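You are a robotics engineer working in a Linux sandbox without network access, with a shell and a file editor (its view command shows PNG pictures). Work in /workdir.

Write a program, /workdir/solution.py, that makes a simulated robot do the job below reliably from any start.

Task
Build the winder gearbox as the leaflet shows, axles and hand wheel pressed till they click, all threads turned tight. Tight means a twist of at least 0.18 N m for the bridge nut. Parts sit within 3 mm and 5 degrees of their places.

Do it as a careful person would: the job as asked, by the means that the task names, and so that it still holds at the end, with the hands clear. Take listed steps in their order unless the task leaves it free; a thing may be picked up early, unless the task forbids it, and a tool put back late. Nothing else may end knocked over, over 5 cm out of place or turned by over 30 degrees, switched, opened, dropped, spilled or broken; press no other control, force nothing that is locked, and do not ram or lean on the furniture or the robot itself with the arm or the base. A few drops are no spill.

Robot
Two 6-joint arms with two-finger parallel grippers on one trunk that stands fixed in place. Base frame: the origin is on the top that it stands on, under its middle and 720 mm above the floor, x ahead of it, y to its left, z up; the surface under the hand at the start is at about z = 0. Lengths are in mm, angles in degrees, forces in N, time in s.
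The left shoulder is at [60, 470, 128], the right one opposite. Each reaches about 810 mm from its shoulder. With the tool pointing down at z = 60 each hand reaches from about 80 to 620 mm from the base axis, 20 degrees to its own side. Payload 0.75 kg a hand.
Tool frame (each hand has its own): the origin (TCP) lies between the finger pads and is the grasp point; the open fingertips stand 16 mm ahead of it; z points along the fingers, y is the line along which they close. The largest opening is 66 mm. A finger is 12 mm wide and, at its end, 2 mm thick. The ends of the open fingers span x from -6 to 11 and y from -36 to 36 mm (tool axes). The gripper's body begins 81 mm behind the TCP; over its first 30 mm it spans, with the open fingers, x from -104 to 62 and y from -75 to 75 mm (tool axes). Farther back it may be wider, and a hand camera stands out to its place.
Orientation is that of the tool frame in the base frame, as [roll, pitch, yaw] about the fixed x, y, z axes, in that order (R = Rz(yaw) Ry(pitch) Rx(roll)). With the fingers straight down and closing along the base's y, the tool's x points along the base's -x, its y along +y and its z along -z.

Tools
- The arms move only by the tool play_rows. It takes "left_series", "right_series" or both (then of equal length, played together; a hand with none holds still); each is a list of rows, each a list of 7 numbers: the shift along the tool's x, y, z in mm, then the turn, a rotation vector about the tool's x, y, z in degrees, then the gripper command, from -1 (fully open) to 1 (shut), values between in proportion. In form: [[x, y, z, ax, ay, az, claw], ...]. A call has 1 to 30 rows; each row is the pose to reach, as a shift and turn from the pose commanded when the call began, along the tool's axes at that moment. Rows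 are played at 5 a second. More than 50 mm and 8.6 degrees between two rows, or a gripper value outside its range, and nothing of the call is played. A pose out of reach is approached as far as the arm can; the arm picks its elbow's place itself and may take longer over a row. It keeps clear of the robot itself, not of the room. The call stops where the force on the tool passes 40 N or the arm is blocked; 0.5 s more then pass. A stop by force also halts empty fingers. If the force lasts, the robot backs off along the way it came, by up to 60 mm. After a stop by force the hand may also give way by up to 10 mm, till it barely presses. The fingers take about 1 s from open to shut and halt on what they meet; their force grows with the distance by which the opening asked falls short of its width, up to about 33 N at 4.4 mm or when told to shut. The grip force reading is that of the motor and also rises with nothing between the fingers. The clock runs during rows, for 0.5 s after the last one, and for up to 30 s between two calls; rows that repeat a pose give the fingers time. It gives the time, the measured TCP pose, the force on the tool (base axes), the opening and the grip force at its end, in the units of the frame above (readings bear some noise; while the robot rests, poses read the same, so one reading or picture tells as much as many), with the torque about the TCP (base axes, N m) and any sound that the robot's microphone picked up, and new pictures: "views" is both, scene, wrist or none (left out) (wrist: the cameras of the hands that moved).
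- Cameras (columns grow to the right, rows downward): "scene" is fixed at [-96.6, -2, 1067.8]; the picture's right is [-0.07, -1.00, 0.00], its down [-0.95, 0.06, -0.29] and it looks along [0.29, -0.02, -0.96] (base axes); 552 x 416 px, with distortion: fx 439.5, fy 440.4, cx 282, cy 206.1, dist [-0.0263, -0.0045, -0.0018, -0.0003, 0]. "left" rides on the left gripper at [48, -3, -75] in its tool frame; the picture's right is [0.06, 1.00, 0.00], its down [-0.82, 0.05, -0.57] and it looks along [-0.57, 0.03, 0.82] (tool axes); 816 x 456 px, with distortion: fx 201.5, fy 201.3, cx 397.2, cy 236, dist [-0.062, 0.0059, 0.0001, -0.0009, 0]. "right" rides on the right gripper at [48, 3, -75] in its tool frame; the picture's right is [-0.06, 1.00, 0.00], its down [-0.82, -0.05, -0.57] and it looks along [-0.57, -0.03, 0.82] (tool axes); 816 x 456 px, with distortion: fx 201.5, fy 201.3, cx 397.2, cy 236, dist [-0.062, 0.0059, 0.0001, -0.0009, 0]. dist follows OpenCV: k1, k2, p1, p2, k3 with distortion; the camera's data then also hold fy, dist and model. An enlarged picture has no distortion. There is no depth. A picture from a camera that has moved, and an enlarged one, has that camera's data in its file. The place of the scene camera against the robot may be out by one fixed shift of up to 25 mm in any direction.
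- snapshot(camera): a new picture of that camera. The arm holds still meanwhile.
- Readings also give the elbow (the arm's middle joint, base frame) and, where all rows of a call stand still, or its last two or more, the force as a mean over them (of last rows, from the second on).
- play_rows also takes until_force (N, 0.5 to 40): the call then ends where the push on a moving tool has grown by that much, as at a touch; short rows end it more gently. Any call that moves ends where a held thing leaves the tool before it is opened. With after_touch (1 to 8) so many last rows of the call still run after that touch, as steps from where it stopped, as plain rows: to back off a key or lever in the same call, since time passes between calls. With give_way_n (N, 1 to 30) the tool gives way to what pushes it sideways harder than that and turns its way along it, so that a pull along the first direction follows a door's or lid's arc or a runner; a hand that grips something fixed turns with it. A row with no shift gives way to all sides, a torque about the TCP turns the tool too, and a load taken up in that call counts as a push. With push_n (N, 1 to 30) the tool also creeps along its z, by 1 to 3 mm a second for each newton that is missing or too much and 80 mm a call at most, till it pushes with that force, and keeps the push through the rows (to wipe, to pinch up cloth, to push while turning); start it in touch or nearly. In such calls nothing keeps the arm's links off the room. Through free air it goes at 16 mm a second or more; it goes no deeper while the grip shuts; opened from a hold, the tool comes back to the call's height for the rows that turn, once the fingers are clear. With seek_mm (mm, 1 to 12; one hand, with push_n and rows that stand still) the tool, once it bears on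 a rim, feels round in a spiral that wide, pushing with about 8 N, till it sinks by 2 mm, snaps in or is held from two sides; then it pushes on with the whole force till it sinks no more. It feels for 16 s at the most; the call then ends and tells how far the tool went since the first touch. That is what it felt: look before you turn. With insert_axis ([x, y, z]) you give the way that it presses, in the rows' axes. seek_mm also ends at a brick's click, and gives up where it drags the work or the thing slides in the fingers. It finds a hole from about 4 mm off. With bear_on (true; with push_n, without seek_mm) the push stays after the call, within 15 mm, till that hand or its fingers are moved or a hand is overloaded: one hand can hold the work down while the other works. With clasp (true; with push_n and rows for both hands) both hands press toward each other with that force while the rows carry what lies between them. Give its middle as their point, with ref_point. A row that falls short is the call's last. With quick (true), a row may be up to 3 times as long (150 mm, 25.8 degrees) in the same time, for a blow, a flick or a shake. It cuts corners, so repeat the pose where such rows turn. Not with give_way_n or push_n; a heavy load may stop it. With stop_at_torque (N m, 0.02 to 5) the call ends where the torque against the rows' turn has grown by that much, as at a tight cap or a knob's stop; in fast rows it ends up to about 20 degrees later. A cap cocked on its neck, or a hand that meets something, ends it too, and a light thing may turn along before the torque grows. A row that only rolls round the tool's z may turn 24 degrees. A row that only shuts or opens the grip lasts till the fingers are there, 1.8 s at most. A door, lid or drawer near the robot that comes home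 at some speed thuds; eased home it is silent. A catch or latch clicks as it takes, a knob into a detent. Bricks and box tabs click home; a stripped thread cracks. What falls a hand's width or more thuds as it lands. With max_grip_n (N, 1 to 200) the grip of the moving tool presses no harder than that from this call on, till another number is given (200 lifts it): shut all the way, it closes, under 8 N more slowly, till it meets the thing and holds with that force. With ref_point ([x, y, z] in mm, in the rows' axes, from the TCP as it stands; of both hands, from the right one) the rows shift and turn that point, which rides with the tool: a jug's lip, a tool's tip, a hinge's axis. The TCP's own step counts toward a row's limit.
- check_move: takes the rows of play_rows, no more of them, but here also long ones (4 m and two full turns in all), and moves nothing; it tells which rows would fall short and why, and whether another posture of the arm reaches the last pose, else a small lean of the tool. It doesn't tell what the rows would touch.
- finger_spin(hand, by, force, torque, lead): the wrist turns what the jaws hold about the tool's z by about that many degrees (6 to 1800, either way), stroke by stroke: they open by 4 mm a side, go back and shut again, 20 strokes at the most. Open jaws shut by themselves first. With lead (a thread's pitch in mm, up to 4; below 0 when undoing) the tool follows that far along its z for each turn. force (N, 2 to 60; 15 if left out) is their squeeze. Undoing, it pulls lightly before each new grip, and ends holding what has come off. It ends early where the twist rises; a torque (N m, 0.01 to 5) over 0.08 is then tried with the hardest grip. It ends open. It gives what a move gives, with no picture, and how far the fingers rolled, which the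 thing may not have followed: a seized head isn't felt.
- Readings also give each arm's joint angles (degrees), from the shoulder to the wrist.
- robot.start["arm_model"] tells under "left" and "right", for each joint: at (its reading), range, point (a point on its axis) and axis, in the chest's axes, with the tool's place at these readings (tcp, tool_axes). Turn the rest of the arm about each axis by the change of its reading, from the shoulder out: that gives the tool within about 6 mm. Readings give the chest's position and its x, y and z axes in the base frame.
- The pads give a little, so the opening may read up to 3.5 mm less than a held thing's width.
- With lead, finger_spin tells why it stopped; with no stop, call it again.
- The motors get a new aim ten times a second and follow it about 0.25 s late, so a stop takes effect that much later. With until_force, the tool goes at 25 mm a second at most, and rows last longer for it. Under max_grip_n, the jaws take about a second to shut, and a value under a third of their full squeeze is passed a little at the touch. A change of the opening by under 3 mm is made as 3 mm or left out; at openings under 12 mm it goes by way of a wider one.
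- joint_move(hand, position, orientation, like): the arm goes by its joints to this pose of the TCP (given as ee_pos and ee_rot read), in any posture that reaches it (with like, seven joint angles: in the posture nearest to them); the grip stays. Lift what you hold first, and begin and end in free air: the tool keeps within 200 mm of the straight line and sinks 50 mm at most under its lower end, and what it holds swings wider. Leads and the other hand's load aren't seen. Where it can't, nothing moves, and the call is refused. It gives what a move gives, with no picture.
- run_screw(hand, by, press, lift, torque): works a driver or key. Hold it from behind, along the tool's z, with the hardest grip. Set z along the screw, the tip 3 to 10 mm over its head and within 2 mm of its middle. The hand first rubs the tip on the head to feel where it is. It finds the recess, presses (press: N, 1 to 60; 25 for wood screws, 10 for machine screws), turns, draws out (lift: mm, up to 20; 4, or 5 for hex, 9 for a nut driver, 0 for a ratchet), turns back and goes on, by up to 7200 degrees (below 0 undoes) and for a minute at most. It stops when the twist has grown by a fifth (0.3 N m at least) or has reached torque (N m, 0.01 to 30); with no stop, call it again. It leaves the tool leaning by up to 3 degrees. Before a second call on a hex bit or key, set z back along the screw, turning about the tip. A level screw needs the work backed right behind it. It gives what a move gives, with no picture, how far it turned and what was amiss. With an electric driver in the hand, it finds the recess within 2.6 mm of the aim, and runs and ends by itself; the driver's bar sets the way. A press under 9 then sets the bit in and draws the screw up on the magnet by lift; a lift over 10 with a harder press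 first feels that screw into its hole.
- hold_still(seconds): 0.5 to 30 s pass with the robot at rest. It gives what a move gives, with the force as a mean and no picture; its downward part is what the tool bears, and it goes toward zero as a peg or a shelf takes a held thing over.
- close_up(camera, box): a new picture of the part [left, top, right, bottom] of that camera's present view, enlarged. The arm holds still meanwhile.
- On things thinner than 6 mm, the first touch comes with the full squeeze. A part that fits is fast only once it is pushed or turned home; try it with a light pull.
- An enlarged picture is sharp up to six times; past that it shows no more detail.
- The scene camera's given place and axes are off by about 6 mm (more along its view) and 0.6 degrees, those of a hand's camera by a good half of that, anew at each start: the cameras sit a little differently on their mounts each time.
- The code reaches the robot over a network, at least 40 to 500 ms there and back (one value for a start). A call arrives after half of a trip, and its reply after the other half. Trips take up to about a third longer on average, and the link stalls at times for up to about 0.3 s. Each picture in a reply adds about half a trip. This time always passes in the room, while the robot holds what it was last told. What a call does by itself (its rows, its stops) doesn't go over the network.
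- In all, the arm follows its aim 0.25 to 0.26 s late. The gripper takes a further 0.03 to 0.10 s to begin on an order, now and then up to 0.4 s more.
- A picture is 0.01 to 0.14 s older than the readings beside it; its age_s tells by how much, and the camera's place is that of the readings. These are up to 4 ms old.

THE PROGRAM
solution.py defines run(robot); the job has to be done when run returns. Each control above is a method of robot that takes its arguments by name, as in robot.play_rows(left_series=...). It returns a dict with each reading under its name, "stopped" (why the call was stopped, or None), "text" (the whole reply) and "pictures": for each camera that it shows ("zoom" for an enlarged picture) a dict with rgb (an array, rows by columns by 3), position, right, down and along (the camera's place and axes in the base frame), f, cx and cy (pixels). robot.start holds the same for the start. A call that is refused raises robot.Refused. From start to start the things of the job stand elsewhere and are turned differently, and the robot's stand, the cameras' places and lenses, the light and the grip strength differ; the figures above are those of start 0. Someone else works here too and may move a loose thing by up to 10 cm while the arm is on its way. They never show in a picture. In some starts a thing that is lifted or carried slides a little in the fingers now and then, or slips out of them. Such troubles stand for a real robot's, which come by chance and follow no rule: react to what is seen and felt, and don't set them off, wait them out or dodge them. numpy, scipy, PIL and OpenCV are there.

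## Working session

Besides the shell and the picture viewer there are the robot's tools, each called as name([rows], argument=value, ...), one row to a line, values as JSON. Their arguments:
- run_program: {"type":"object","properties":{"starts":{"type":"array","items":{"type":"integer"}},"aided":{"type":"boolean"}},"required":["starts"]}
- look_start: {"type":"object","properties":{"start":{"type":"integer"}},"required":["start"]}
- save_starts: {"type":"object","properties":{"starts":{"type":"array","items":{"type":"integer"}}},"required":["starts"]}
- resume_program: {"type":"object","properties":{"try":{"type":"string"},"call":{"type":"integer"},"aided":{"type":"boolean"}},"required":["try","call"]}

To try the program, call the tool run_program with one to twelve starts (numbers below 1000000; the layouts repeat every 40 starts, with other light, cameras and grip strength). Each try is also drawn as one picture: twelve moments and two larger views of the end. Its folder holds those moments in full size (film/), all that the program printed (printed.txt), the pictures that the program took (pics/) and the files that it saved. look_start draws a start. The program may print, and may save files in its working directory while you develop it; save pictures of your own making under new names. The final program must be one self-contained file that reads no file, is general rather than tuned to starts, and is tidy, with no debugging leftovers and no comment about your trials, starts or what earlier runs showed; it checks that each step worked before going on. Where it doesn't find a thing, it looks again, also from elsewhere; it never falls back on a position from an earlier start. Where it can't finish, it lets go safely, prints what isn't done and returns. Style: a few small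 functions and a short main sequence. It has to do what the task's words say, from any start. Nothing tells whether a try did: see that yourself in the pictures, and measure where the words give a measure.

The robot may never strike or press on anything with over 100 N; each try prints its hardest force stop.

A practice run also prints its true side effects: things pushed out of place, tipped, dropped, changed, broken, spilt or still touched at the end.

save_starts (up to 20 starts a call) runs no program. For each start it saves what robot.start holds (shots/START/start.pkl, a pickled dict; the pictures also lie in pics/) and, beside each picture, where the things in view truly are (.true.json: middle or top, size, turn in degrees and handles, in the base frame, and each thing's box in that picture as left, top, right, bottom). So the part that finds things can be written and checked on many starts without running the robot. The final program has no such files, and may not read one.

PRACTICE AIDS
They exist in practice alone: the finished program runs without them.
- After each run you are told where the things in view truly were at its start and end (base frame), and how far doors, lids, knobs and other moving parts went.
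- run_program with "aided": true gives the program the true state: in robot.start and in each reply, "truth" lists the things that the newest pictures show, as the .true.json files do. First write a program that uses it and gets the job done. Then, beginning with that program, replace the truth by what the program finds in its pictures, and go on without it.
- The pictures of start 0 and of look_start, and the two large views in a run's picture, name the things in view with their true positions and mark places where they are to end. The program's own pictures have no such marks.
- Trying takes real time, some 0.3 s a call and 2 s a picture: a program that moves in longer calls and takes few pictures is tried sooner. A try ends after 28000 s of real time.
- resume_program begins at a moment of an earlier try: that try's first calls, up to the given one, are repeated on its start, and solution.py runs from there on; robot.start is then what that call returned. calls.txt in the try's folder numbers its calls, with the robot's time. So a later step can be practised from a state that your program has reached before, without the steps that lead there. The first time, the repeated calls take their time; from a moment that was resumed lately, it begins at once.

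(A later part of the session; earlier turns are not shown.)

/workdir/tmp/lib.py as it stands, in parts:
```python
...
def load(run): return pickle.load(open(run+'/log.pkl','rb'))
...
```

View /workdir/tmp/a.png

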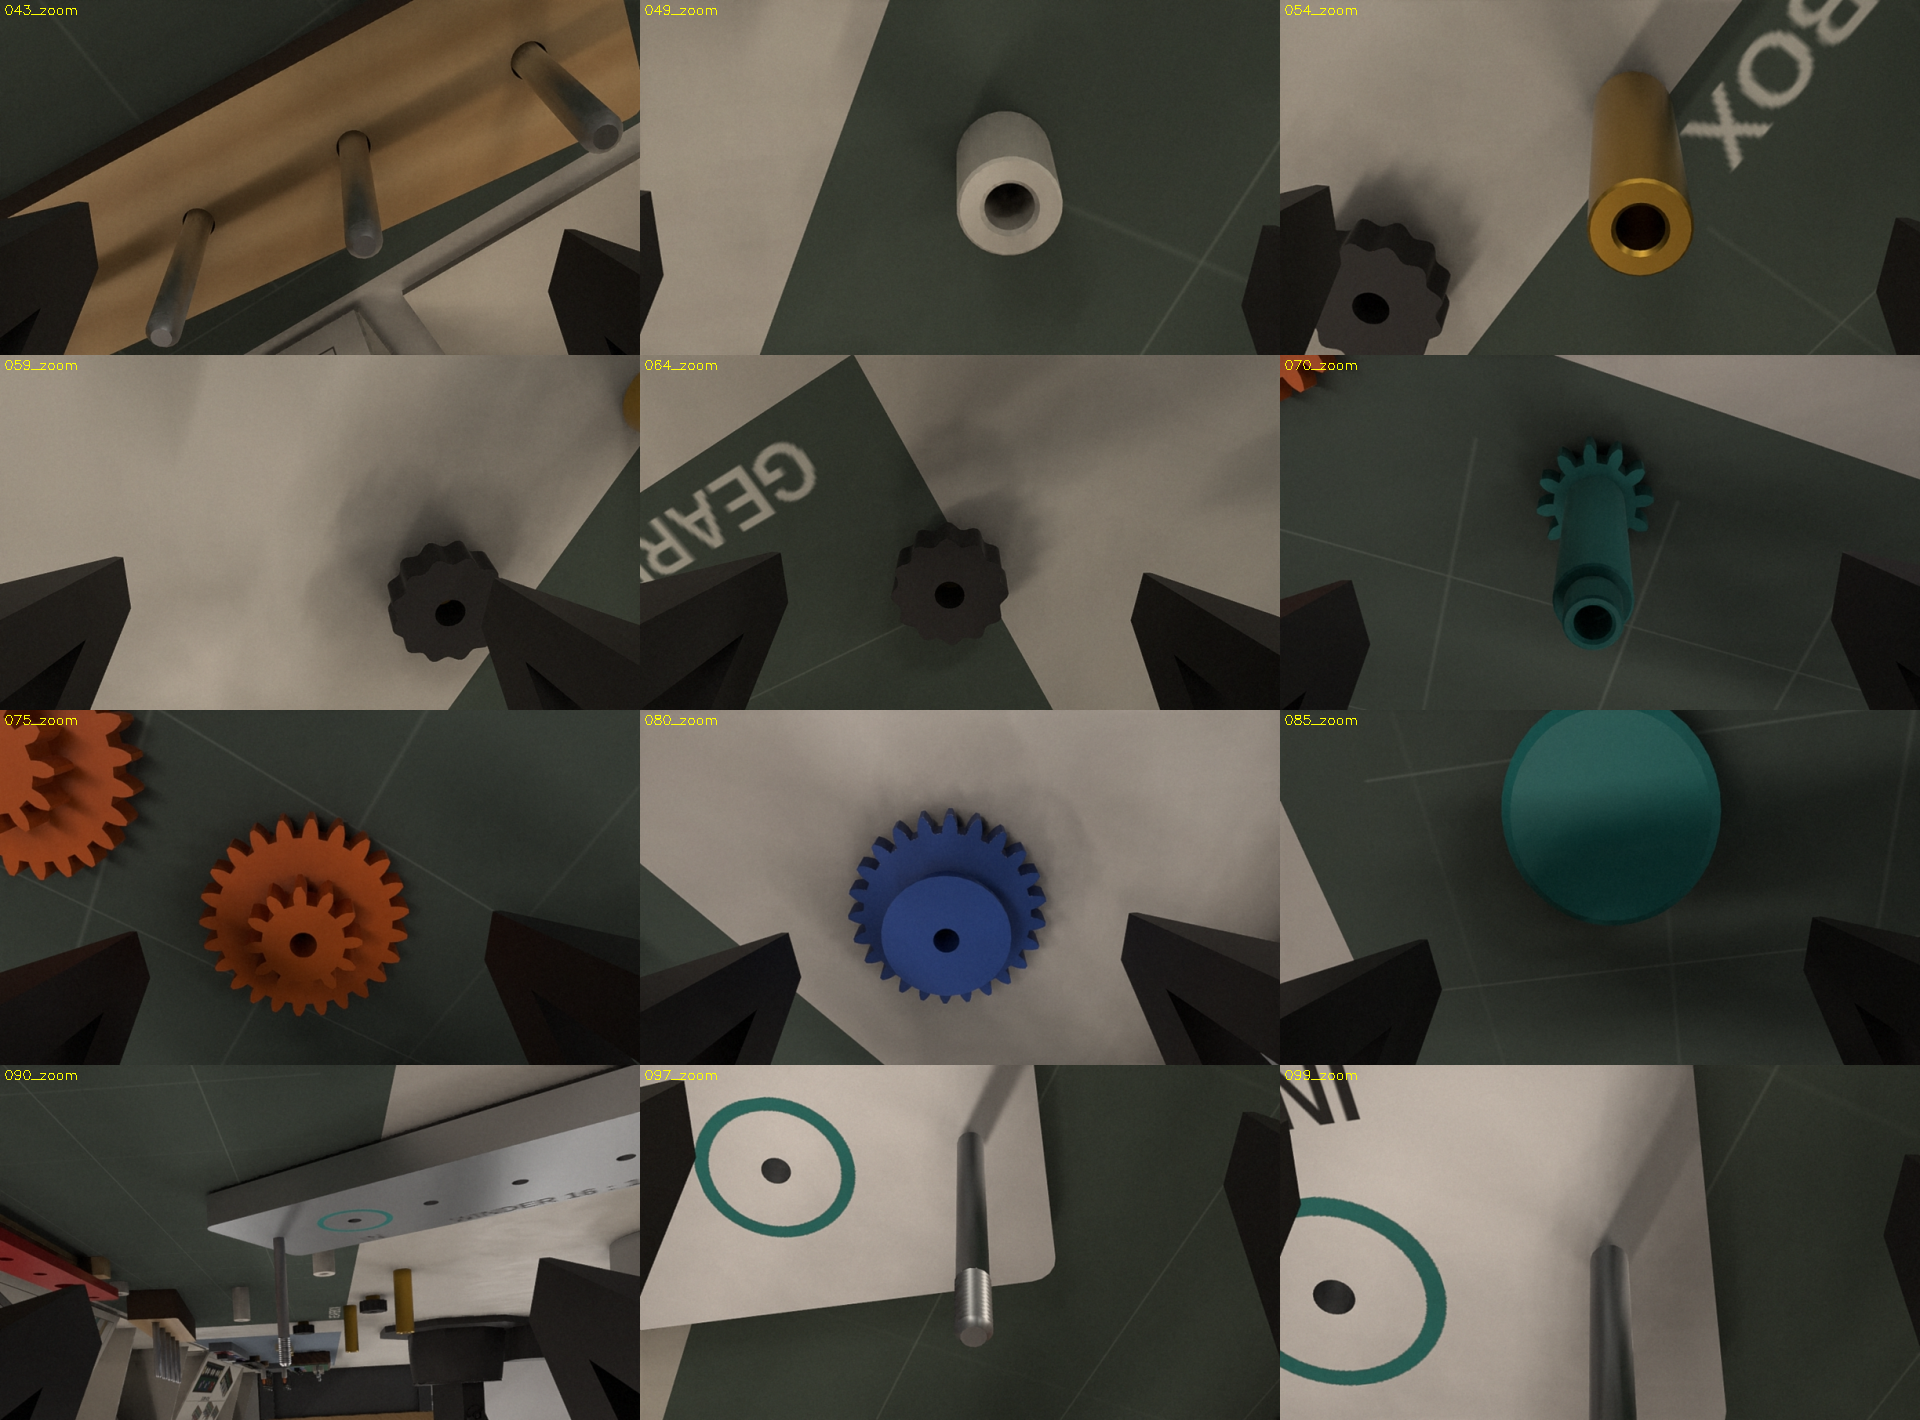

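```bash
cd /workdir; ls; ls src tmp runs; wc -l src/*; cat src/a_math.py
```

```text
pics
runs
shots
solution.py
src
start0
tmp
runs:
002_start1
004_start3
005_start0
006_start0
006_start2
006_start26
007_start2
007_start26
008_start1
008_start12
008_start21
008_start24
008_start27
008_start3
008_start39
008_start7
009_start21

src:
a_math.py
b_tmp.py
dev.py

tmp:
a.png
allt.pkl
base.py
base2.py
bedfit.py
cal.pkl
lib.py
m0.png
m1.png
m2.png
m3.png
mont.py
stat.py
t1.py
t2.py
t3.py
t4.py
t5.py
t6.py
t7.py
tile.py
  132 src/a_math.py
  142 src/b_tmp.py
   17 src/dev.py
  291 total
import cv2
import numpy as np
from numpy.linalg import inv, norm
from scipy.ndimage import gaussian_filter1d
from scipy.optimize import least_squares
from scipy.spatial.transform import Rotation

UP = np.array([0.0, 0.0, 1.0])

# ---------------------------------------------------------------- poses (mm, degrees)


def pose(place=(0, 0, 0), turn=(0, 0, 0)):
    """A 4 x 4 pose from a place and a rotation vector."""
    T = np.eye(4)
    T[:3, :3] = cv2.Rodrigues(np.radians(np.array(turn, float)))[0]
    T[:3, 3] = place
    return T


def shift(x, y, z):
    return pose((x, y, z))


def spin(axis, angle):
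    return pose(turn=np.eye(3)[axis] * angle)


def twist(x):
    return pose(x[:3], x[3:6])


def untwist(T):
    return np.r_[T[:3, 3], Rotation.from_matrix(T[:3, :3]).as_rotvec(degrees=True)]


def carry(T, points):
    return np.asarray(points, float) @ T[:3, :3].T + T[:3, 3]


def unit(v):
    return v / (norm(v, axis=-1, keepdims=True) + 1e-12)


def heading(v):
    return np.degrees(np.arctan2(v[1], v[0]))


def wrap(angle):
    return (angle + 180) % 360 - 180


def downward(place, yaw, lean=0):
    """Fingers down, the camera on the side `yaw`; `lean` tips the fingers away from it."""
    return pose(place, (0, 0, yaw)) @ spin(0, 180) @ spin(1, -lean)


# ---------------------------------------------------------------- arm geometry

SHOULDER = np.array([60.0, 470.0, 128.0])
UPPER_ARM, FOREARM, HAND = np.hypot(300, 60), 300.0, 199.7
CRANK = np.degrees(np.arctan2(60, 300))


def links(q, side):
    """The frames after each joint: waist, shoulder, elbow, forearm roll, wrist pitch, tool roll."""
    frames = [pose(SHOULDER * [1, side, 1], (0, 0, q[0]))]
    for step in (spin(1, q[1]), pose((60, 0, 300), (0, q[2] - 90, 0)),
                 pose((FOREARM, 0, 0), (q[3], 0, 0)), spin(1, q[4]),
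                 spin(1, 90) @ pose((0, 0, HAND), (0, 0, q[5]))):
        frames.append(frames[-1] @ step)
    return frames


def tool_at(q, side):
    return links(q, side)[-1]


def wrist_of(T, side):
    return T[:3, 3] - HAND * T[:3, 2] - SHOULDER * [1, side, 1]


def joints_for(T, side):
    wrist = wrist_of(T, side)
    span = norm(wrist)

    def corner(a, b, c):
        return np.degrees(np.arccos(np.clip((a * a + b * b - c * c) / (2 * a * b), -1, 1)))

    waist = heading(wrist)
    shoulder = heading((wrist[2], norm(wrist[:2]))) - corner(UPPER_ARM, span, FOREARM) - CRANK
    elbow = 180 - corner(UPPER_ARM, FOREARM, span) + CRANK
    rest = inv(spin(2, waist) @ spin(1, shoulder + elbow - 90)) @ T @ spin(1, -90)
    return np.r_[waist, shoulder, elbow, Rotation.from_matrix(rest[:3, :3]).as_euler("XYX", degrees=True)]


def sag(q):
    """How far each motor's aim must lead its joint to bear the arm's weight."""
    waist, *_, tool = links(q, 1)
    out, across = tool[:3, 2] @ waist[:3, :2]
    upper, fore = np.sin(np.radians(q[1] + CRANK)), np.sin(np.radians(q[1] + q[2]))
    return np.array([0, -0.45 * upper - 0.9 * fore - 0.3 * out, -0.63 * fore - 0.2 * out,
                     0.6 * across, -0.25 * out, 0])


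# ---------------------------------------------------------------- pictures


class View:
    """A picture, with `told` the camera pose that came with it and `T` the best known one."""

    def __init__(self, picture):
        self.rgb = picture["rgb"]
        self.log = np.log(self.rgb.astype(np.float32) + 8)
        self.f = np.array([picture["f"], picture.get("fy", picture["f"])])
        self.centre = np.array([picture["cx"], picture["cy"]])
        self.radial = np.array(picture.get("dist", (0, 0)))[:2]
        axes = np.array([picture["right"], picture["down"], picture["along"]]).T
        self.told = pose(picture["position"], Rotation.from_matrix(axes).as_rotvec(degrees=True))
        self.T = self.told

    def pixels(self, points, camera=None):
        p = carry(inv(self.T if camera is None else camera), points)
        xy = np.clip(p[..., :2] / np.maximum(p[..., 2:], 1e-3), -3, 3)
        r2 = (xy ** 2).sum(-1, keepdims=True)
        return xy * (1 + r2 * (self.radial[0] + r2 * self.radial[1])) * self.f + self.centre

    def sample(self, uv):
        """Log colours at these pixels, NaN outside the picture."""
        uv = uv.astype(np.float32)
        return cv2.remap(self.log, uv[..., 0], uv[..., 1], cv2.INTER_LINEAR,
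                         borderMode=cv2.BORDER_CONSTANT, borderValue=(np.nan,) * 3)
```

```bash
cd /workdir; cat src/b_tmp.py; cat src/dev.py; sed -n '/^def run/,$p' solution.py
```

```text
BED_TOP, PITCH, STUD = 14.0, 36.35, 115.0
MOUNT = {1: twist([47.6, -2.9, -74.1, -28.07, -26.45, 83.63]), -1: twist([48.0, 3.05, -74.7, -26.86, -28.53, 90.21])}
FRICTION = np.array([0.35, 0.6, 0.5, 0.25, 0.2, 0.35])

def circle(centre, radius, count):
    a = np.linspace(0, 2 * np.pi, count, endpoint=False)
    out = np.c_[np.cos(a), np.sin(a), 0 * a]
    return np.asarray(centre, float) + radius * out, out

def bed_marks():
    marks = [(*circle((i * PITCH, 0, 0), 3.03, 12), 0) for i in range(-2, 3)]
    marks += [(*circle((-2 * PITCH, 0, 0), 15.55, 48), 1), (*circle((2 * PITCH, 0, 0), 15.55, 48), 2)]
    for s in (1, -1):
        marks.append((np.linspace((-122, 38.05 * s, 0), (122, 38.05 * s, 0), 50), np.tile((0, s, 0), (50, 1)), 3))
        marks.append((np.linspace((130 * s, -30, 0), (130 * s, 30, 0), 16), np.tile((s, 0, 0), (16, 1)), 3))
    return np.vstack([m[0] for m in marks]), np.vstack([m[1] for m in marks]), np.concatenate([[m[2]] * len(m[0]) for m in marks])

def bed_measure(v, B, reach):
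    P, N, K = bed_marks(); P = carry(B, P); N = N @ B[:3, :3].T
    uv = v.pixels(P); t = v.pixels(P + 0.1 * np.cross(UP, N)) - uv; o = v.pixels(P + 0.1 * N) - uv
    n = unit(np.c_[t[:, 1], -t[:, 0]]); sc = (n * o).sum(1) * 10; n *= np.sign(sc)[:, None]; sc = abs(sc)
    s = np.arange(-reach - 2, reach + 2, 0.15)
    pr = v.sample(uv[:, None] + (n * sc[:, None])[:, None] * s[:, None])
    lin = np.exp(pr.mean(2)); sig = np.clip(0.8 / (np.median(sc) + 1e-6) / 0.15, 2, 8)
    d = gaussian_filter1d(lin, sig, axis=1, order=1) / gaussian_filter1d(lin, sig, axis=1) * sig * 2.5
    ch = np.where((K == 1)[:, None], pr[..., 1] - pr[..., 0], pr[..., 2] - pr[..., 0]); ridge = -gaussian_filter1d(ch, max(sig, 6.7), axis=1, order=2) * 100
    sco = np.nan_to_num(np.where((K == 0)[:, None], d, np.where((K == 3)[:, None], -d, ridge))); sco[:, abs(s) > reach] = 0
    i = np.clip(sco.argmax(1), 1, len(s) - 2); j = np.arange(len(i)); a, b, c = sco[j, i - 1], sco[j, i], sco[j, i + 1]
    off = s[i] + 0.15 * np.clip((a - c) / (2 * (a - 2 * b + c) - 1e-9), -1, 1)
    ok = (b > 0.12) & (a > 0) & (c > 0) & (sc > 0.3)
    if reach > 3: ok &= K > 0
    return P[ok], (uv + n * (sc * off)[:, None])[ok], (n / np.sqrt(sc + 1e-9)[:, None])[ok]

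def ortho(v, F, w, h, res):
    x, y = np.meshgrid(np.arange(-w / 2, w / 2, res), -np.arange(-h / 2, h / 2, res))
    return v.sample(v.pixels(carry(F, np.stack([x, y, 0 * x], -1))))

def bed_coarse(v, B):
    W, H = 460, 300
    o = np.nan_to_num(ortho(v, B, W, H, 1.0)); y, x = np.mgrid[-24:25, -24:25]; r = np.hypot(x, y)
    k = np.exp(-(r - 16) ** 2 / 4); k2 = np.exp(-(r - 11.5) ** 2 / 4) + np.exp(-(r - 20.5) ** 2 / 4); out = []
    for ch, x0 in ((o[..., 1] - o[..., 0], -72), (o[..., 2] - o[..., 0], 72)):
        m = cv2.matchTemplate(np.pad(ch, 24, mode='edge'), (k / k.sum() - k2 / k2.sum()).astype(np.float32), cv2.TM_CCOEFF_NORMED)
        yy, xx = np.mgrid[:H, :W]; m[np.hypot(xx - W / 2 - x0, yy - H / 2) > 55] = -1
        j, i = np.unravel_index(m.argmax(), m.shape); out.append((m.max(), np.array([i - W / 2, H / 2 - j, 0])))
    if min(out[0][0], out[1][0]) < 0.45: return None
    W3 = carry(B, [out[0][1], out[1][1]]); c = v.T[:3, 3]; W3 = c + (W3 - c) * 4 * PITCH / norm(W3[1] - W3[0])
    return pose(W3.mean(0), (0, 0, heading(W3[1] - W3[0])))

def bed_fit(v, B, reaches=(6, 4, 2.5, 1.5, 1.0), prior=(20, 3)):
    """Moves v.T so that the bed at B fits; returns the information matrix."""
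    T0 = v.T; x = np.zeros(6); w = 1 / np.repeat(prior, 3)
    for reach in reaches:
        P, uv, n = bed_measure(v, B, reach)
        f = lambda x: np.r_[((v.pixels(P, T0 @ twist(x)) - uv) * n).sum(1), x * w * 0.4]
        r = least_squares(f, x, loss='cauchy', f_scale=reach / 4); x = r.x; v.T = T0 @ twist(x)
    good = abs(r.fun[:-6]) < 0.4
    J = r.jac[:-6][good] / 0.5
    return J.T @ J + np.eye(6) * 1e-4, good.sum()


class Arm:
    def __init__(s, rb, side):
        s.rb, s.side, s.name = rb, side, 'left' if side > 0 else 'right'
        s.grip = -1.0; s.fault = np.zeros(12); s.cmd = None
    def reading(s, key): return s.rb.last[s.name + '_' + key]
    @property
    def q(s): return joints_for(pose(s.reading('ee_pos'), Rotation.from_euler('xyz', s.reading('ee_rot'), degrees=True).as_rotvec(degrees=True)), s.side)
    @property
    def tool(s): return tool_at(s.q + s.fault[:6], s.side)
    def camera(s, q, fault=None):
        fault = s.fault if fault is None else fault
        return tool_at(q + fault[:6], s.side) @ twist(fault[6:]) @ MOUNT[s.side]
    def aim(s, T):
        q = joints_for(T, s.side) - s.fault[:6]; return q + sag(q)
    def sync(s, q):
        T = tool_at(q, s.side)
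        s.rb.joint_move(hand=s.name, position=T[:3, 3].tolist(), orientation=Rotation.from_matrix(T[:3, :3]).as_euler('xyz', degrees=True).tolist()); s.cmd = T
    def play(s, Q, **k):
        for i in range(0, len(Q), 30):
            rows = [[*untwist(inv(s.cmd) @ tool_at(q, s.side)).tolist(), s.grip] for q in Q[i:i + 30]]
            r = s.rb.play_rows(**{s.name + '_series': rows}, views='none', **k); s.cmd = tool_at(Q[i:i + 30][-1], s.side)
        return r
    def swing(s, T, hold=2, **k):
        q0, q = joints_for(s.cmd, s.side), s.aim(T)
        n = int(max(norm(T[:3, 3] - s.cmd[:3, 3]) / 35, abs(q - q0).max() / 5, norm(untwist(inv(s.cmd) @ T)[3:]) / 7)) + 1
        return s.play([q0 + (q - q0) * i / n for i in range(1, n + 1)] + [q] * hold, **k)
    def line(s, T, step=10, hold=2, **k):
        T0 = s.tool; d = untwist(inv(T0) @ T); n = int(max(norm(d[:3]) / step, norm(d[3:]) / 5)) + 1
        Q = np.array([s.aim(T0 @ twist(d * i / n)) for i in range(n + 1)])
        lead = FRICTION * np.clip((Q[1:] - Q[0]) / 0.15, -1, 1)
        Q = list(Q[1:] + lead)
        return s.play(Q + Q[-1:] * hold, **k)
    def fingers(s, width, hold=3, **k):
        s.grip = 1 - width / 33; q = joints_for(s.cmd, s.side)
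        return s.play([q] * hold, **k)
    def look(s, box):
        v = View(s.rb.close_up(camera=s.name, box=[int(b) for b in box])['pictures']['zoom'])
        v.q = joints_for(v.told @ inv(MOUNT[s.side]), s.side); v.T = s.camera(v.q); v.side = s.side
        return v
    def look_at(s, points, least=136):
        p = carry(inv(s.camera(s.q)), points); xy = p[:, :2] / p[:, 2:]; r2 = (xy ** 2).sum(1, keepdims=True)
        uv = xy * (1 + r2 * (-0.062 + r2 * 0.0059)) * 201.4 + (397.2, 236)
        lo, hi = uv.min(0) - 6, uv.max(0) + 6; size = np.array([816, 456]); half = size * min(1, max(least / 816, *((hi - lo) / size))) / 2
        c = np.clip((lo + hi) / 2, half, size - half)
        return s.look([*(c - half), *(c + half)])


def calibrate(arms, obs, bed):
    def f(x):
        B = pose((x[24], x[25], BED_TOP), (0, 0, x[26])); out = []
        for side, q, C, W in obs:
            k = 0 if side > 0 else 12
            out.append(W @ untwist(inv(arms[side].camera(q, x[k:k + 12])) @ B @ C))
        return np.r_[np.concatenate(out), x[:24] / np.tile([1.5] * 6 + [2.5] * 3 + [0.3] * 3, 2)]
    r = least_squares(f, np.r_[arms[1].fault, arms[-1].fault, bed[:2, 3], heading(bed[:3, 0])])
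    arms[1].fault, arms[-1].fault = r.x[:12], r.x[12:24]
    return pose((r.x[24], r.x[25], BED_TOP), (0, 0, r.x[26])), np.sqrt(np.mean(r.fun[:-24] ** 2))

def observe(v, B, obs, **k):
    info, n = bed_fit(v, B, **k)
    W = np.linalg.cholesky(inv(inv(info) + np.diag([0.3] * 3 + [0.06] * 3) ** 2)).T
    if n > 80: obs.append((v.side, v.q, inv(B) @ v.T, W))
    return n

CORNERS = np.array([(x, y, 0) for x in (-140, 140) for y in (-48, 48)])
def quick_cal(rb, arms):
    b = [t for t in rb.start['truth'] if t['name'] == 'gearbox bed'][0]; B = pose((*b['centre'][:2], BED_TOP), (0, 0, b['yaw'])); obs = []
    for A in arms.values():
        T = A.tool; A.sync(A.aim(downward((T[0, 3], T[1, 3], 250), 180)))
    arms[-1].swing(downward((300, -400, 250), 180))
    for s, A in arms.items():
        sh = SHOULDER * [1, s, 0]; d = B[:3, 3] - sh; az = heading(d); u = unit(d * [1, 1, 0])
        for back, z, rel, lean in ((70, 200, 0, 0), (40, 150, 70, 0), (40, 150, -70, 0), (160, 130, 0, 25), (0, 210, 140 * s, 0)):
            c = B[:3, 3] * [1, 1, 0] - u * max(back, norm(d[:2]) - 500) + [0, 0, z]; c[0] = min(c[0], 330)
            A.swing(downward(c, az + 180 + rel, lean), hold=4)
            v = A.look_at(carry(B, CORNERS * 1.15)); B1 = bed_coarse(v, B)
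            if B1 is not None:
                v.T = B @ inv(B1) @ v.T; n = observe(v, B, obs); B, e = calibrate(arms, obs, B); P('cal', s, n, round(e, 2), A.fault, untwist(B))
        A.swing(downward((300, 400 * s, 250), 180))
    return B, obs

import pickle, os, time
np.set_printoptions(suppress=True, linewidth=200, precision=2)
LOG = []
OUT = []
class Rec:
    def __init__(s, robot): s.r = robot; s.start = robot.start; s.Refused = robot.Refused; s.last = robot.start; LOG.append(('start', {}, robot.start))
    def __getattr__(s, n):
        def f(**k):
            r = getattr(s.r, n)(**k); LOG.append((n, k, r))
            if 'left_ee_pos' in r: s.last = r
            return r
        return f
def P(*a): OUT.append('[%d] ' % (len(LOG) - 1) + ' '.join(str(x) for x in a))
def save(**state):
    pickle.dump(LOG, open('log.pkl', 'wb')); open('out.txt', 'w').write('\n'.join(OUT) + '\n'); pickle.dump(state, open('state.pkl', 'wb'))
def truth(rb, name): return [np.array(t['centre']) * [1, 1, 0] for t in rb.start['truth'] if t['name'] == name]
def run(robot):
    rb=Rec(robot); arms={1:Arm(rb,1),-1:Arm(rb,-1)}; st={}
    try:
        B,obs=quick_cal(rb,arms); st=dict(B=B,obs=obs,faults={s:a.fault for s,a in arms.items()})
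        P(os.getcwd(),os.path.exists('/workdir/src'))
        def tour(A,p,h,r,yaws=(0,)):
            az=heading(p-SHOULDER*[1,A.side,0])
            for yw in yaws:
                A.swing(downward(p+[0,0,130],az+180+yw)); 
                A.line(downward(p+[0,0,max(h+25,50)],az+180+yw),step=25,hold=3)
                box=p+np.array([(x,y,z) for x in(-r,r) for y in(-r,r) for z in(0,h)]); A.look_at(box); P('tour',p,h)
                A.line(downward(p+[0,0,130],az+180+yw),step=35,hold=0)
        L,R=arms[1],arms[-1]
        for p,h,r in ((truth(rb,'gear axle')[1],70,12),(truth(rb,'medium spacer')[0],18,10),(truth(rb,'pillar')[0],48,10),(np.array([168.,176,0]),14,25),(np.array([268.,345,0]),14,25)): tour(L,p,h,r)
        L.swing(downward((300,400,250),180))
        for p,h,r in ((truth(rb,'input gear')[0],67,15),(truth(rb,'double gear')[0],17,26),(truth(rb,'output gear')[0],20,26),(np.array([365.,-490,0]),14,30)): tour(R,p,h,r)
        # side views
        R.swing(downward((250,-330,90),-90,55),hold=3); R.look([300,130,500,242])
        R.swing(downward((300,-400,250),180))
        s=carry(B,(-STUD,0,0))*[1,1,0]; az=heading(s-SHOULDER)
        L.swing(downward(s+[0,0,150],az+180)); L.line(downward(s+[0,0,105],az+180),hold=3); L.look_at(s+np.array([(x,y,z) for x in(-8,8) for y in(-8,8) for z in(14,78)]))
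        L.line(downward(s+[0,0,60],az+180),hold=3);L.look([329,180,465,256]); L.fingers(0,hold=6); P('stud',L.reading('gripper_width'),L.reading('finger_force'))
        T=L.tool
        for i in range(1,8):
            L.play([L.aim(shift(0,3*i,0)@T)]*2); P('pull',i*3,(L.tool-T)[:3,3],L.reading('ft_force'),rb.last['stopped'])
        L.fingers(66,hold=6); L.line(shift(0,0,90)@L.tool,step=30)
    finally: save(**st)
```

View /workdir/start0/pics/000_scene.png

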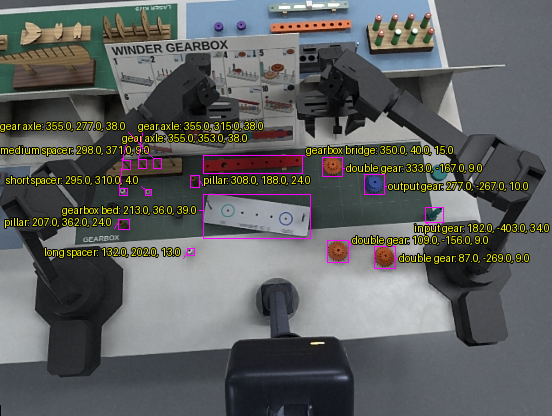

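```bash
cd /workdir; cat tmp/tile.py; ls runs/009_start21 runs/009_start21/pics | head -60; python3 -c "
import pickle
t=pickle.load(open('tmp/allt.pkl','rb'))
print(type(t)); 
for k in (0,2):
  for x in t[k]: print(x)
"
```

```text
import sys,cv2,numpy as np
def tile(ims,cols,w=None,out='tmp/a.png',labels=None):
    w=w or ims[0].shape[1]
    ims=[cv2.resize(i,(w,int(i.shape[0]*w/i.shape[1])),interpolation=cv2.INTER_AREA if w<i.shape[1] else cv2.INTER_CUBIC) for i in ims]
    if labels:
        for i,l in zip(ims,labels): cv2.putText(i,str(l),(4,14),0,0.45,(0,255,255),1)
    rows=[]
    for r in range(0,len(ims),cols):
        row=ims[r:r+cols]; h=max(i.shape[0] for i in row)
        row=[np.pad(i,((0,h-i.shape[0]),(0,0),(0,0))) for i in row]+[np.zeros((h,w,3),np.uint8)]*(cols-len(row))
        rows.append(np.hstack(row))
    cv2.imwrite(out,np.vstack(rows))
if __name__=='__main__':
    cols,w=int(sys.argv[1]),int(sys.argv[2])
    tile([cv2.imread(f) for f in sys.argv[3:]],cols,w,labels=[f.split('/')[-1][:-4] for f in sys.argv[3:]])
runs/009_start21:
calls.txt
film
film.png
log.pkl
out.txt
pics
printed.txt
solution.py
state.pkl

runs/009_start21/pics:
000_left.json
000_left.png
000_right.json
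000_right.png
000_scene.json
000_scene.png
006_zoom.json
006_zoom.png
009_zoom.json
009_zoom.png
013_zoom.json
013_zoom.png
016_zoom.json
016_zoom.png
020_zoom.json
020_zoom.png
024_zoom.json
024_zoom.png
027_zoom.json
027_zoom.png
031_zoom.json
031_zoom.png
034_zoom.json
034_zoom.png
038_zoom.json
038_zoom.png
043_zoom.json
043_zoom.png
049_zoom.json
049_zoom.png
054_zoom.json
054_zoom.png
059_zoom.json
059_zoom.png
064_zoom.json
064_zoom.png
070_zoom.json
070_zoom.png
075_zoom.json
075_zoom.png
080_zoom.json
080_zoom.png
085_zoom.json
085_zoom.png
090_zoom.json
090_zoom.png
097_zoom.json
097_zoom.png
<class 'dict'>
{'name': 'gearbox bed', 'centre': [213.0, 36.0, 39.0], 'size': [260.0, 76.0, 78.0], 'yaw': -102.0, 'tilt': 0, 'foot_top_z': [0.0, 78.0], 'box': [422, -20, 696, 118]}
{'name': 'short spacer', 'centre': [295.0, 310.0, 4.0], 'size': [13.0, 13.0, 9.0], 'yaw': 98.0, 'tilt': 0, 'foot_top_z': [0.0, 9.0], 'box': [687, 123, 705, 136]}
{'name': 'medium spacer', 'centre': [298.0, 371.0, 9.0], 'size': [13.0, 13.0, 18.0], 'yaw': 66.0, 'tilt': 0, 'foot_top_z': [0.0, 18.0], 'box': [720, 126, 751, 138]}
{'name': 'long spacer', 'centre': [132.0, 202.0, 13.0], 'size': [13.0, 13.0, 27.0], 'yaw': 2.0, 'tilt': 0, 'foot_top_z': [0.0, 27.0]}
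{'name': 'input gear', 'centre': [182.0, -403.0, 34.0], 'size': [27.0, 27.0, 67.0], 'yaw': -75.0, 'tilt': 0, 'foot_top_z': [0.0, 67.0], 'box': [73, -5, 178, 60]}
{'name': 'double gear', 'centre': [333.0, -167.0, 9.0], 'size': [51.0, 51.0, 17.0], 'yaw': -42.0, 'tilt': 0, 'foot_top_z': [0.0, 17.0], 'box': [353, 137, 391, 177]}
{'name': 'double gear', 'centre': [87.0, -269.0, 9.0], 'size': [51.0, 51.0, 17.0], 'yaw': -8.0, 'tilt': 0, 'foot_top_z': [0.0, 17.0]}
{'name': 'double gear', 'centre': [109.0, -156.0, 9.0], 'size': [51.0, 51.0, 17.0], 'yaw': 8.0, 'tilt': 0, 'foot_top_z': [0.0, 17.0]}
{'name': 'output gear', 'centre': [277.0, -267.0, 10.0], 'size': [51.0, 51.0, 20.0], 'yaw': 142.0, 'tilt': 0, 'foot_top_z': [0.0, 20.0], 'box': [268, 92, 313, 139]}
{'name': 'pillar', 'centre': [207.0, 362.0, 24.0], 'size': [13.0, 13.0, 48.0], 'yaw': 174.0, 'tilt': 0, 'foot_top_z': [0.0, 48.0], 'box': [778, 23, 846, 56]}
{'name': 'pillar', 'centre': [308.0, 188.0, 24.0], 'size': [13.0, 13.0, 48.0], 'yaw': 51.0, 'tilt': 0, 'foot_top_z': [0.0, 48.0], 'box': [612, 130, 658, 147]}
{'name': 'gearbox bridge', 'centre': [350.0, 40.0, 15.0], 'size': [256.0, 30.0, 6.0], 'yaw': -90.0, 'tilt': 0, 'foot_top_z': [12.0, 18.0], 'box': [429, 152, 608, 185]}
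{'name': 'gear axle', 'centre': [355.0, 391.0, 38.0], 'size': [6.0, 6.0, 64.0], 'yaw': -90.0, 'tilt': 0, 'foot_top_z': [6.0, 70.0], 'box': [729, 172, 788, 183]}
{'name': 'gear axle', 'centre': [355.0, 353.0, 38.0], 'size': [6.0, 6.0, 64.0], 'yaw': -90.0, 'tilt': 0, 'foot_top_z': [6.0, 70.0], 'box': [708, 172, 760, 183]}
{'name': 'gear axle', 'centre': [355.0, 315.0, 38.0], 'size': [6.0, 6.0, 64.0], 'yaw': -90.0, 'tilt': 0, 'foot_top_z': [6.0, 70.0], 'box': [687, 172, 734, 184]}
{'name': 'gear axle', 'centre': [355.0, 277.0, 38.0], 'size': [6.0, 6.0, 64.0], 'yaw': -90.0, 'tilt': 0, 'foot_top_z': [6.0, 70.0], 'box': [666, 172, 709, 185]}
{'name': 'gearbox bed', 'centre': [293.0, 2.0, 39.0], 'size': [260.0, 76.0, 78.0], 'yaw': -88.0, 'tilt': 0, 'foot_top_z': [0.0, 78.0], 'box': [417, 73, 650, 174]}
{'name': 'short spacer', 'centre': [143.0, 88.0, 4.0], 'size': [13.0, 13.0, 9.0], 'yaw': 172.0, 'tilt': 0, 'foot_top_z': [0.0, 9.0]}
{'name': 'medium spacer', 'centre': [337.0, 250.0, 9.0], 'size': [13.0, 13.0, 18.0], 'yaw': -164.0, 'tilt': 0, 'foot_top_z': [0.0, 18.0], 'box': [650, 141, 672, 153]}
{'name': 'long spacer', 'centre': [358.0, 48.0, 13.0], 'size': [13.0, 13.0, 27.0], 'yaw': -165.0, 'tilt': 0, 'foot_top_z': [0.0, 27.0], 'box': [530, 165, 549, 178]}
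{'name': 'input gear', 'centre': [404.0, -299.0, 34.0], 'size': [27.0, 27.0, 67.0], 'yaw': 55.0, 'tilt': 0, 'foot_top_z': [0.0, 67.0]}
{'name': 'double gear', 'centre': [305.0, -294.0, 9.0], 'size': [51.0, 51.0, 17.0], 'yaw': 60.0, 'tilt': 0, 'foot_top_z': [0.0, 17.0], 'box': [286, 140, 325, 178]}
{'name': 'double gear', 'centre': [208.0, -198.0, 9.0], 'size': [51.0, 51.0, 17.0], 'yaw': 175.0, 'tilt': 0, 'foot_top_z': [0.0, 17.0], 'box': [334, 41, 379, 93]}
{'name': 'double gear', 'centre': [208.0, -375.0, 9.0], 'size': [51.0, 51.0, 17.0], 'yaw': 162.0, 'tilt': 0, 'foot_top_z': [0.0, 17.0], 'box': [199, 66, 248, 117]}
{'name': 'output gear', 'centre': [288.0, -212.0, 10.0], 'size': [51.0, 51.0, 20.0], 'yaw': 176.0, 'tilt': 0, 'foot_top_z': [0.0, 20.0], 'box': [340, 118, 378, 160]}
{'name': 'pillar', 'centre': [322.0, 344.0, 24.0], 'size': [13.0, 13.0, 48.0], 'yaw': 166.0, 'tilt': 0, 'foot_top_z': [0.0, 48.0], 'box': [706, 126, 769, 139]}
{'name': 'pillar', 'centre': [278.0, 315.0, 24.0], 'size': [13.0, 13.0, 48.0], 'yaw': 29.0, 'tilt': 0, 'foot_top_z': [0.0, 48.0], 'box': [707, 87, 781, 107]}
{'name': 'gearbox bridge', 'centre': [400.0, -10.0, 15.0], 'size': [256.0, 30.0, 6.0], 'yaw': -90.0, 'tilt': 0, 'foot_top_z': [12.0, 18.0], 'box': [418, 182, 578, 220]}
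{'name': 'gear axle', 'centre': [402.0, 348.0, 38.0], 'size': [6.0, 6.0, 64.0], 'yaw': -88.0, 'tilt': 0, 'foot_top_z': [6.0, 70.0], 'box': [700, 183, 743, 196]}
{'name': 'gear axle', 'centre': [403.0, 310.0, 38.0], 'size': [6.0, 6.0, 64.0], 'yaw': -88.0, 'tilt': 0, 'foot_top_z': [6.0, 70.0], 'box': [680, 185, 720, 199]}
{'name': 'gear axle', 'centre': [404.0, 272.0, 38.0], 'size': [6.0, 6.0, 64.0], 'yaw': -88.0, 'tilt': 0, 'foot_top_z': [6.0, 70.0], 'box': [661, 188, 697, 202]}
{'name': 'gear axle', 'centre': [405.0, 234.0, 38.0], 'size': [6.0, 6.0, 64.0], 'yaw': -88.0, 'tilt': 0, 'foot_top_z': [6.0, 70.0], 'box': [640, 191, 675, 205]}
```

```bash
cd /workdir; python3 tmp/tile.py 3 600 runs/009_start21/pics/0{43,49,54,59,64,70,75,80,85,90,97}_zoom.png; ls runs/009_start21/pics | tail -8; cat runs/009_start21/out.txt
```

```text
085_zoom.json
085_zoom.png
090_zoom.json
090_zoom.png
097_zoom.json
097_zoom.png
099_zoom.json
099_zoom.png
[5] cal 1 235 0.06 [-0.    0.37 -0.09  2.38 -0.77 -0.02  0.   -0.02  0.35 -0.1  -0.03 -0.  ] [ 174.55 -170.35   14.     -0.     -0.   -147.94]
[7] cal 1 184 0.52 [-0.    0.44 -0.34  2.19 -0.55 -0.19 -0.27  0.01  0.5  -0.25  0.   -0.01] [ 174.37 -170.52   14.     -0.     -0.   -147.75]
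[12] cal 1 191 0.5 [-0.   -0.11  0.51  2.29 -0.82 -0.05 -0.18 -0.12  0.87 -0.18  0.02 -0.  ] [ 173.99 -168.32   14.     -0.     -0.   -147.91]
[18] cal -1 249 0.44 [-0.55  1.29 -0.13  1.47 -2.38  0.91 -0.87  0.21  1.33 -0.05 -0.05  0.04] [ 171.78 -169.05   14.     -0.     -0.   -148.09]
[20] cal -1 244 0.44 [-0.44  0.72  0.39  1.56 -2.66  0.89 -3.76 -1.3   1.5   0.14  0.24  0.04] [ 173.16 -168.43   14.     -0.     -0.   -147.98]
[23] cal -1 190 0.53 [-0.09  0.54  0.03  1.48 -2.07  1.46 -4.   -0.25  4.01  0.14  0.23  0.06] [ 170.82 -168.81   14.     -0.     -0.   -148.2 ]
[25] cal -1 160 0.57 [-0.42  0.09  0.24  1.52 -1.92  0.99 -4.07 -0.3   5.17  0.11  0.24  0.04] [ 171.47 -170.69   14.     -0.     -0.   -148.05]
[28] cal -1 254 0.66 [-0.56  0.04  0.2   1.5  -1.89  0.85 -4.38 -0.39  5.86  0.05  0.27  0.03] [ 172.2  -170.38   14.     -0.     -0.   -147.99]
[29] /workdir/runs/009_start21 True
[32] tour [399. 212.   0.] 70
[36] tour [243. -27.   0.] 18
[40] tour [217. 229.   0.] 48
[44] tour [168. 176.   0.] 14
[48] tour [268. 345.   0.] 14
[53] tour [ 246. -400.    0.] 67
[57] tour [ 353. -281.    0.] 17
[61] tour [ 167. -324.    0.] 20
[65] tour [ 365. -490.    0.] 14
[77] stud 0.0 23.4
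[78] pull 3 [-1.12  2.81 -6.31] [7.7, -20.7, -1.1] None
[79] pull 6 [-1.99  5.74 -7.2 ] [8.7, -24.1, 0.7] None
[80] pull 9 [-2.57  8.37 -7.79] [8.5, -25.9, -0.5] None
[81] pull 12 [-3.45 11.99 -5.97] [7.2, -20.2, -0.5] None
[82] pull 15 [-3.64 14.61 -6.95] [9.2, -25.0, 0.2] None
[83] pull 18 [-4.04 16.52 -6.95] [9.0, -25.5, 0.4] None
[84] pull 21 [-2.84 19.05 -6.73] [7.8, -24.2, 0.1] None
```

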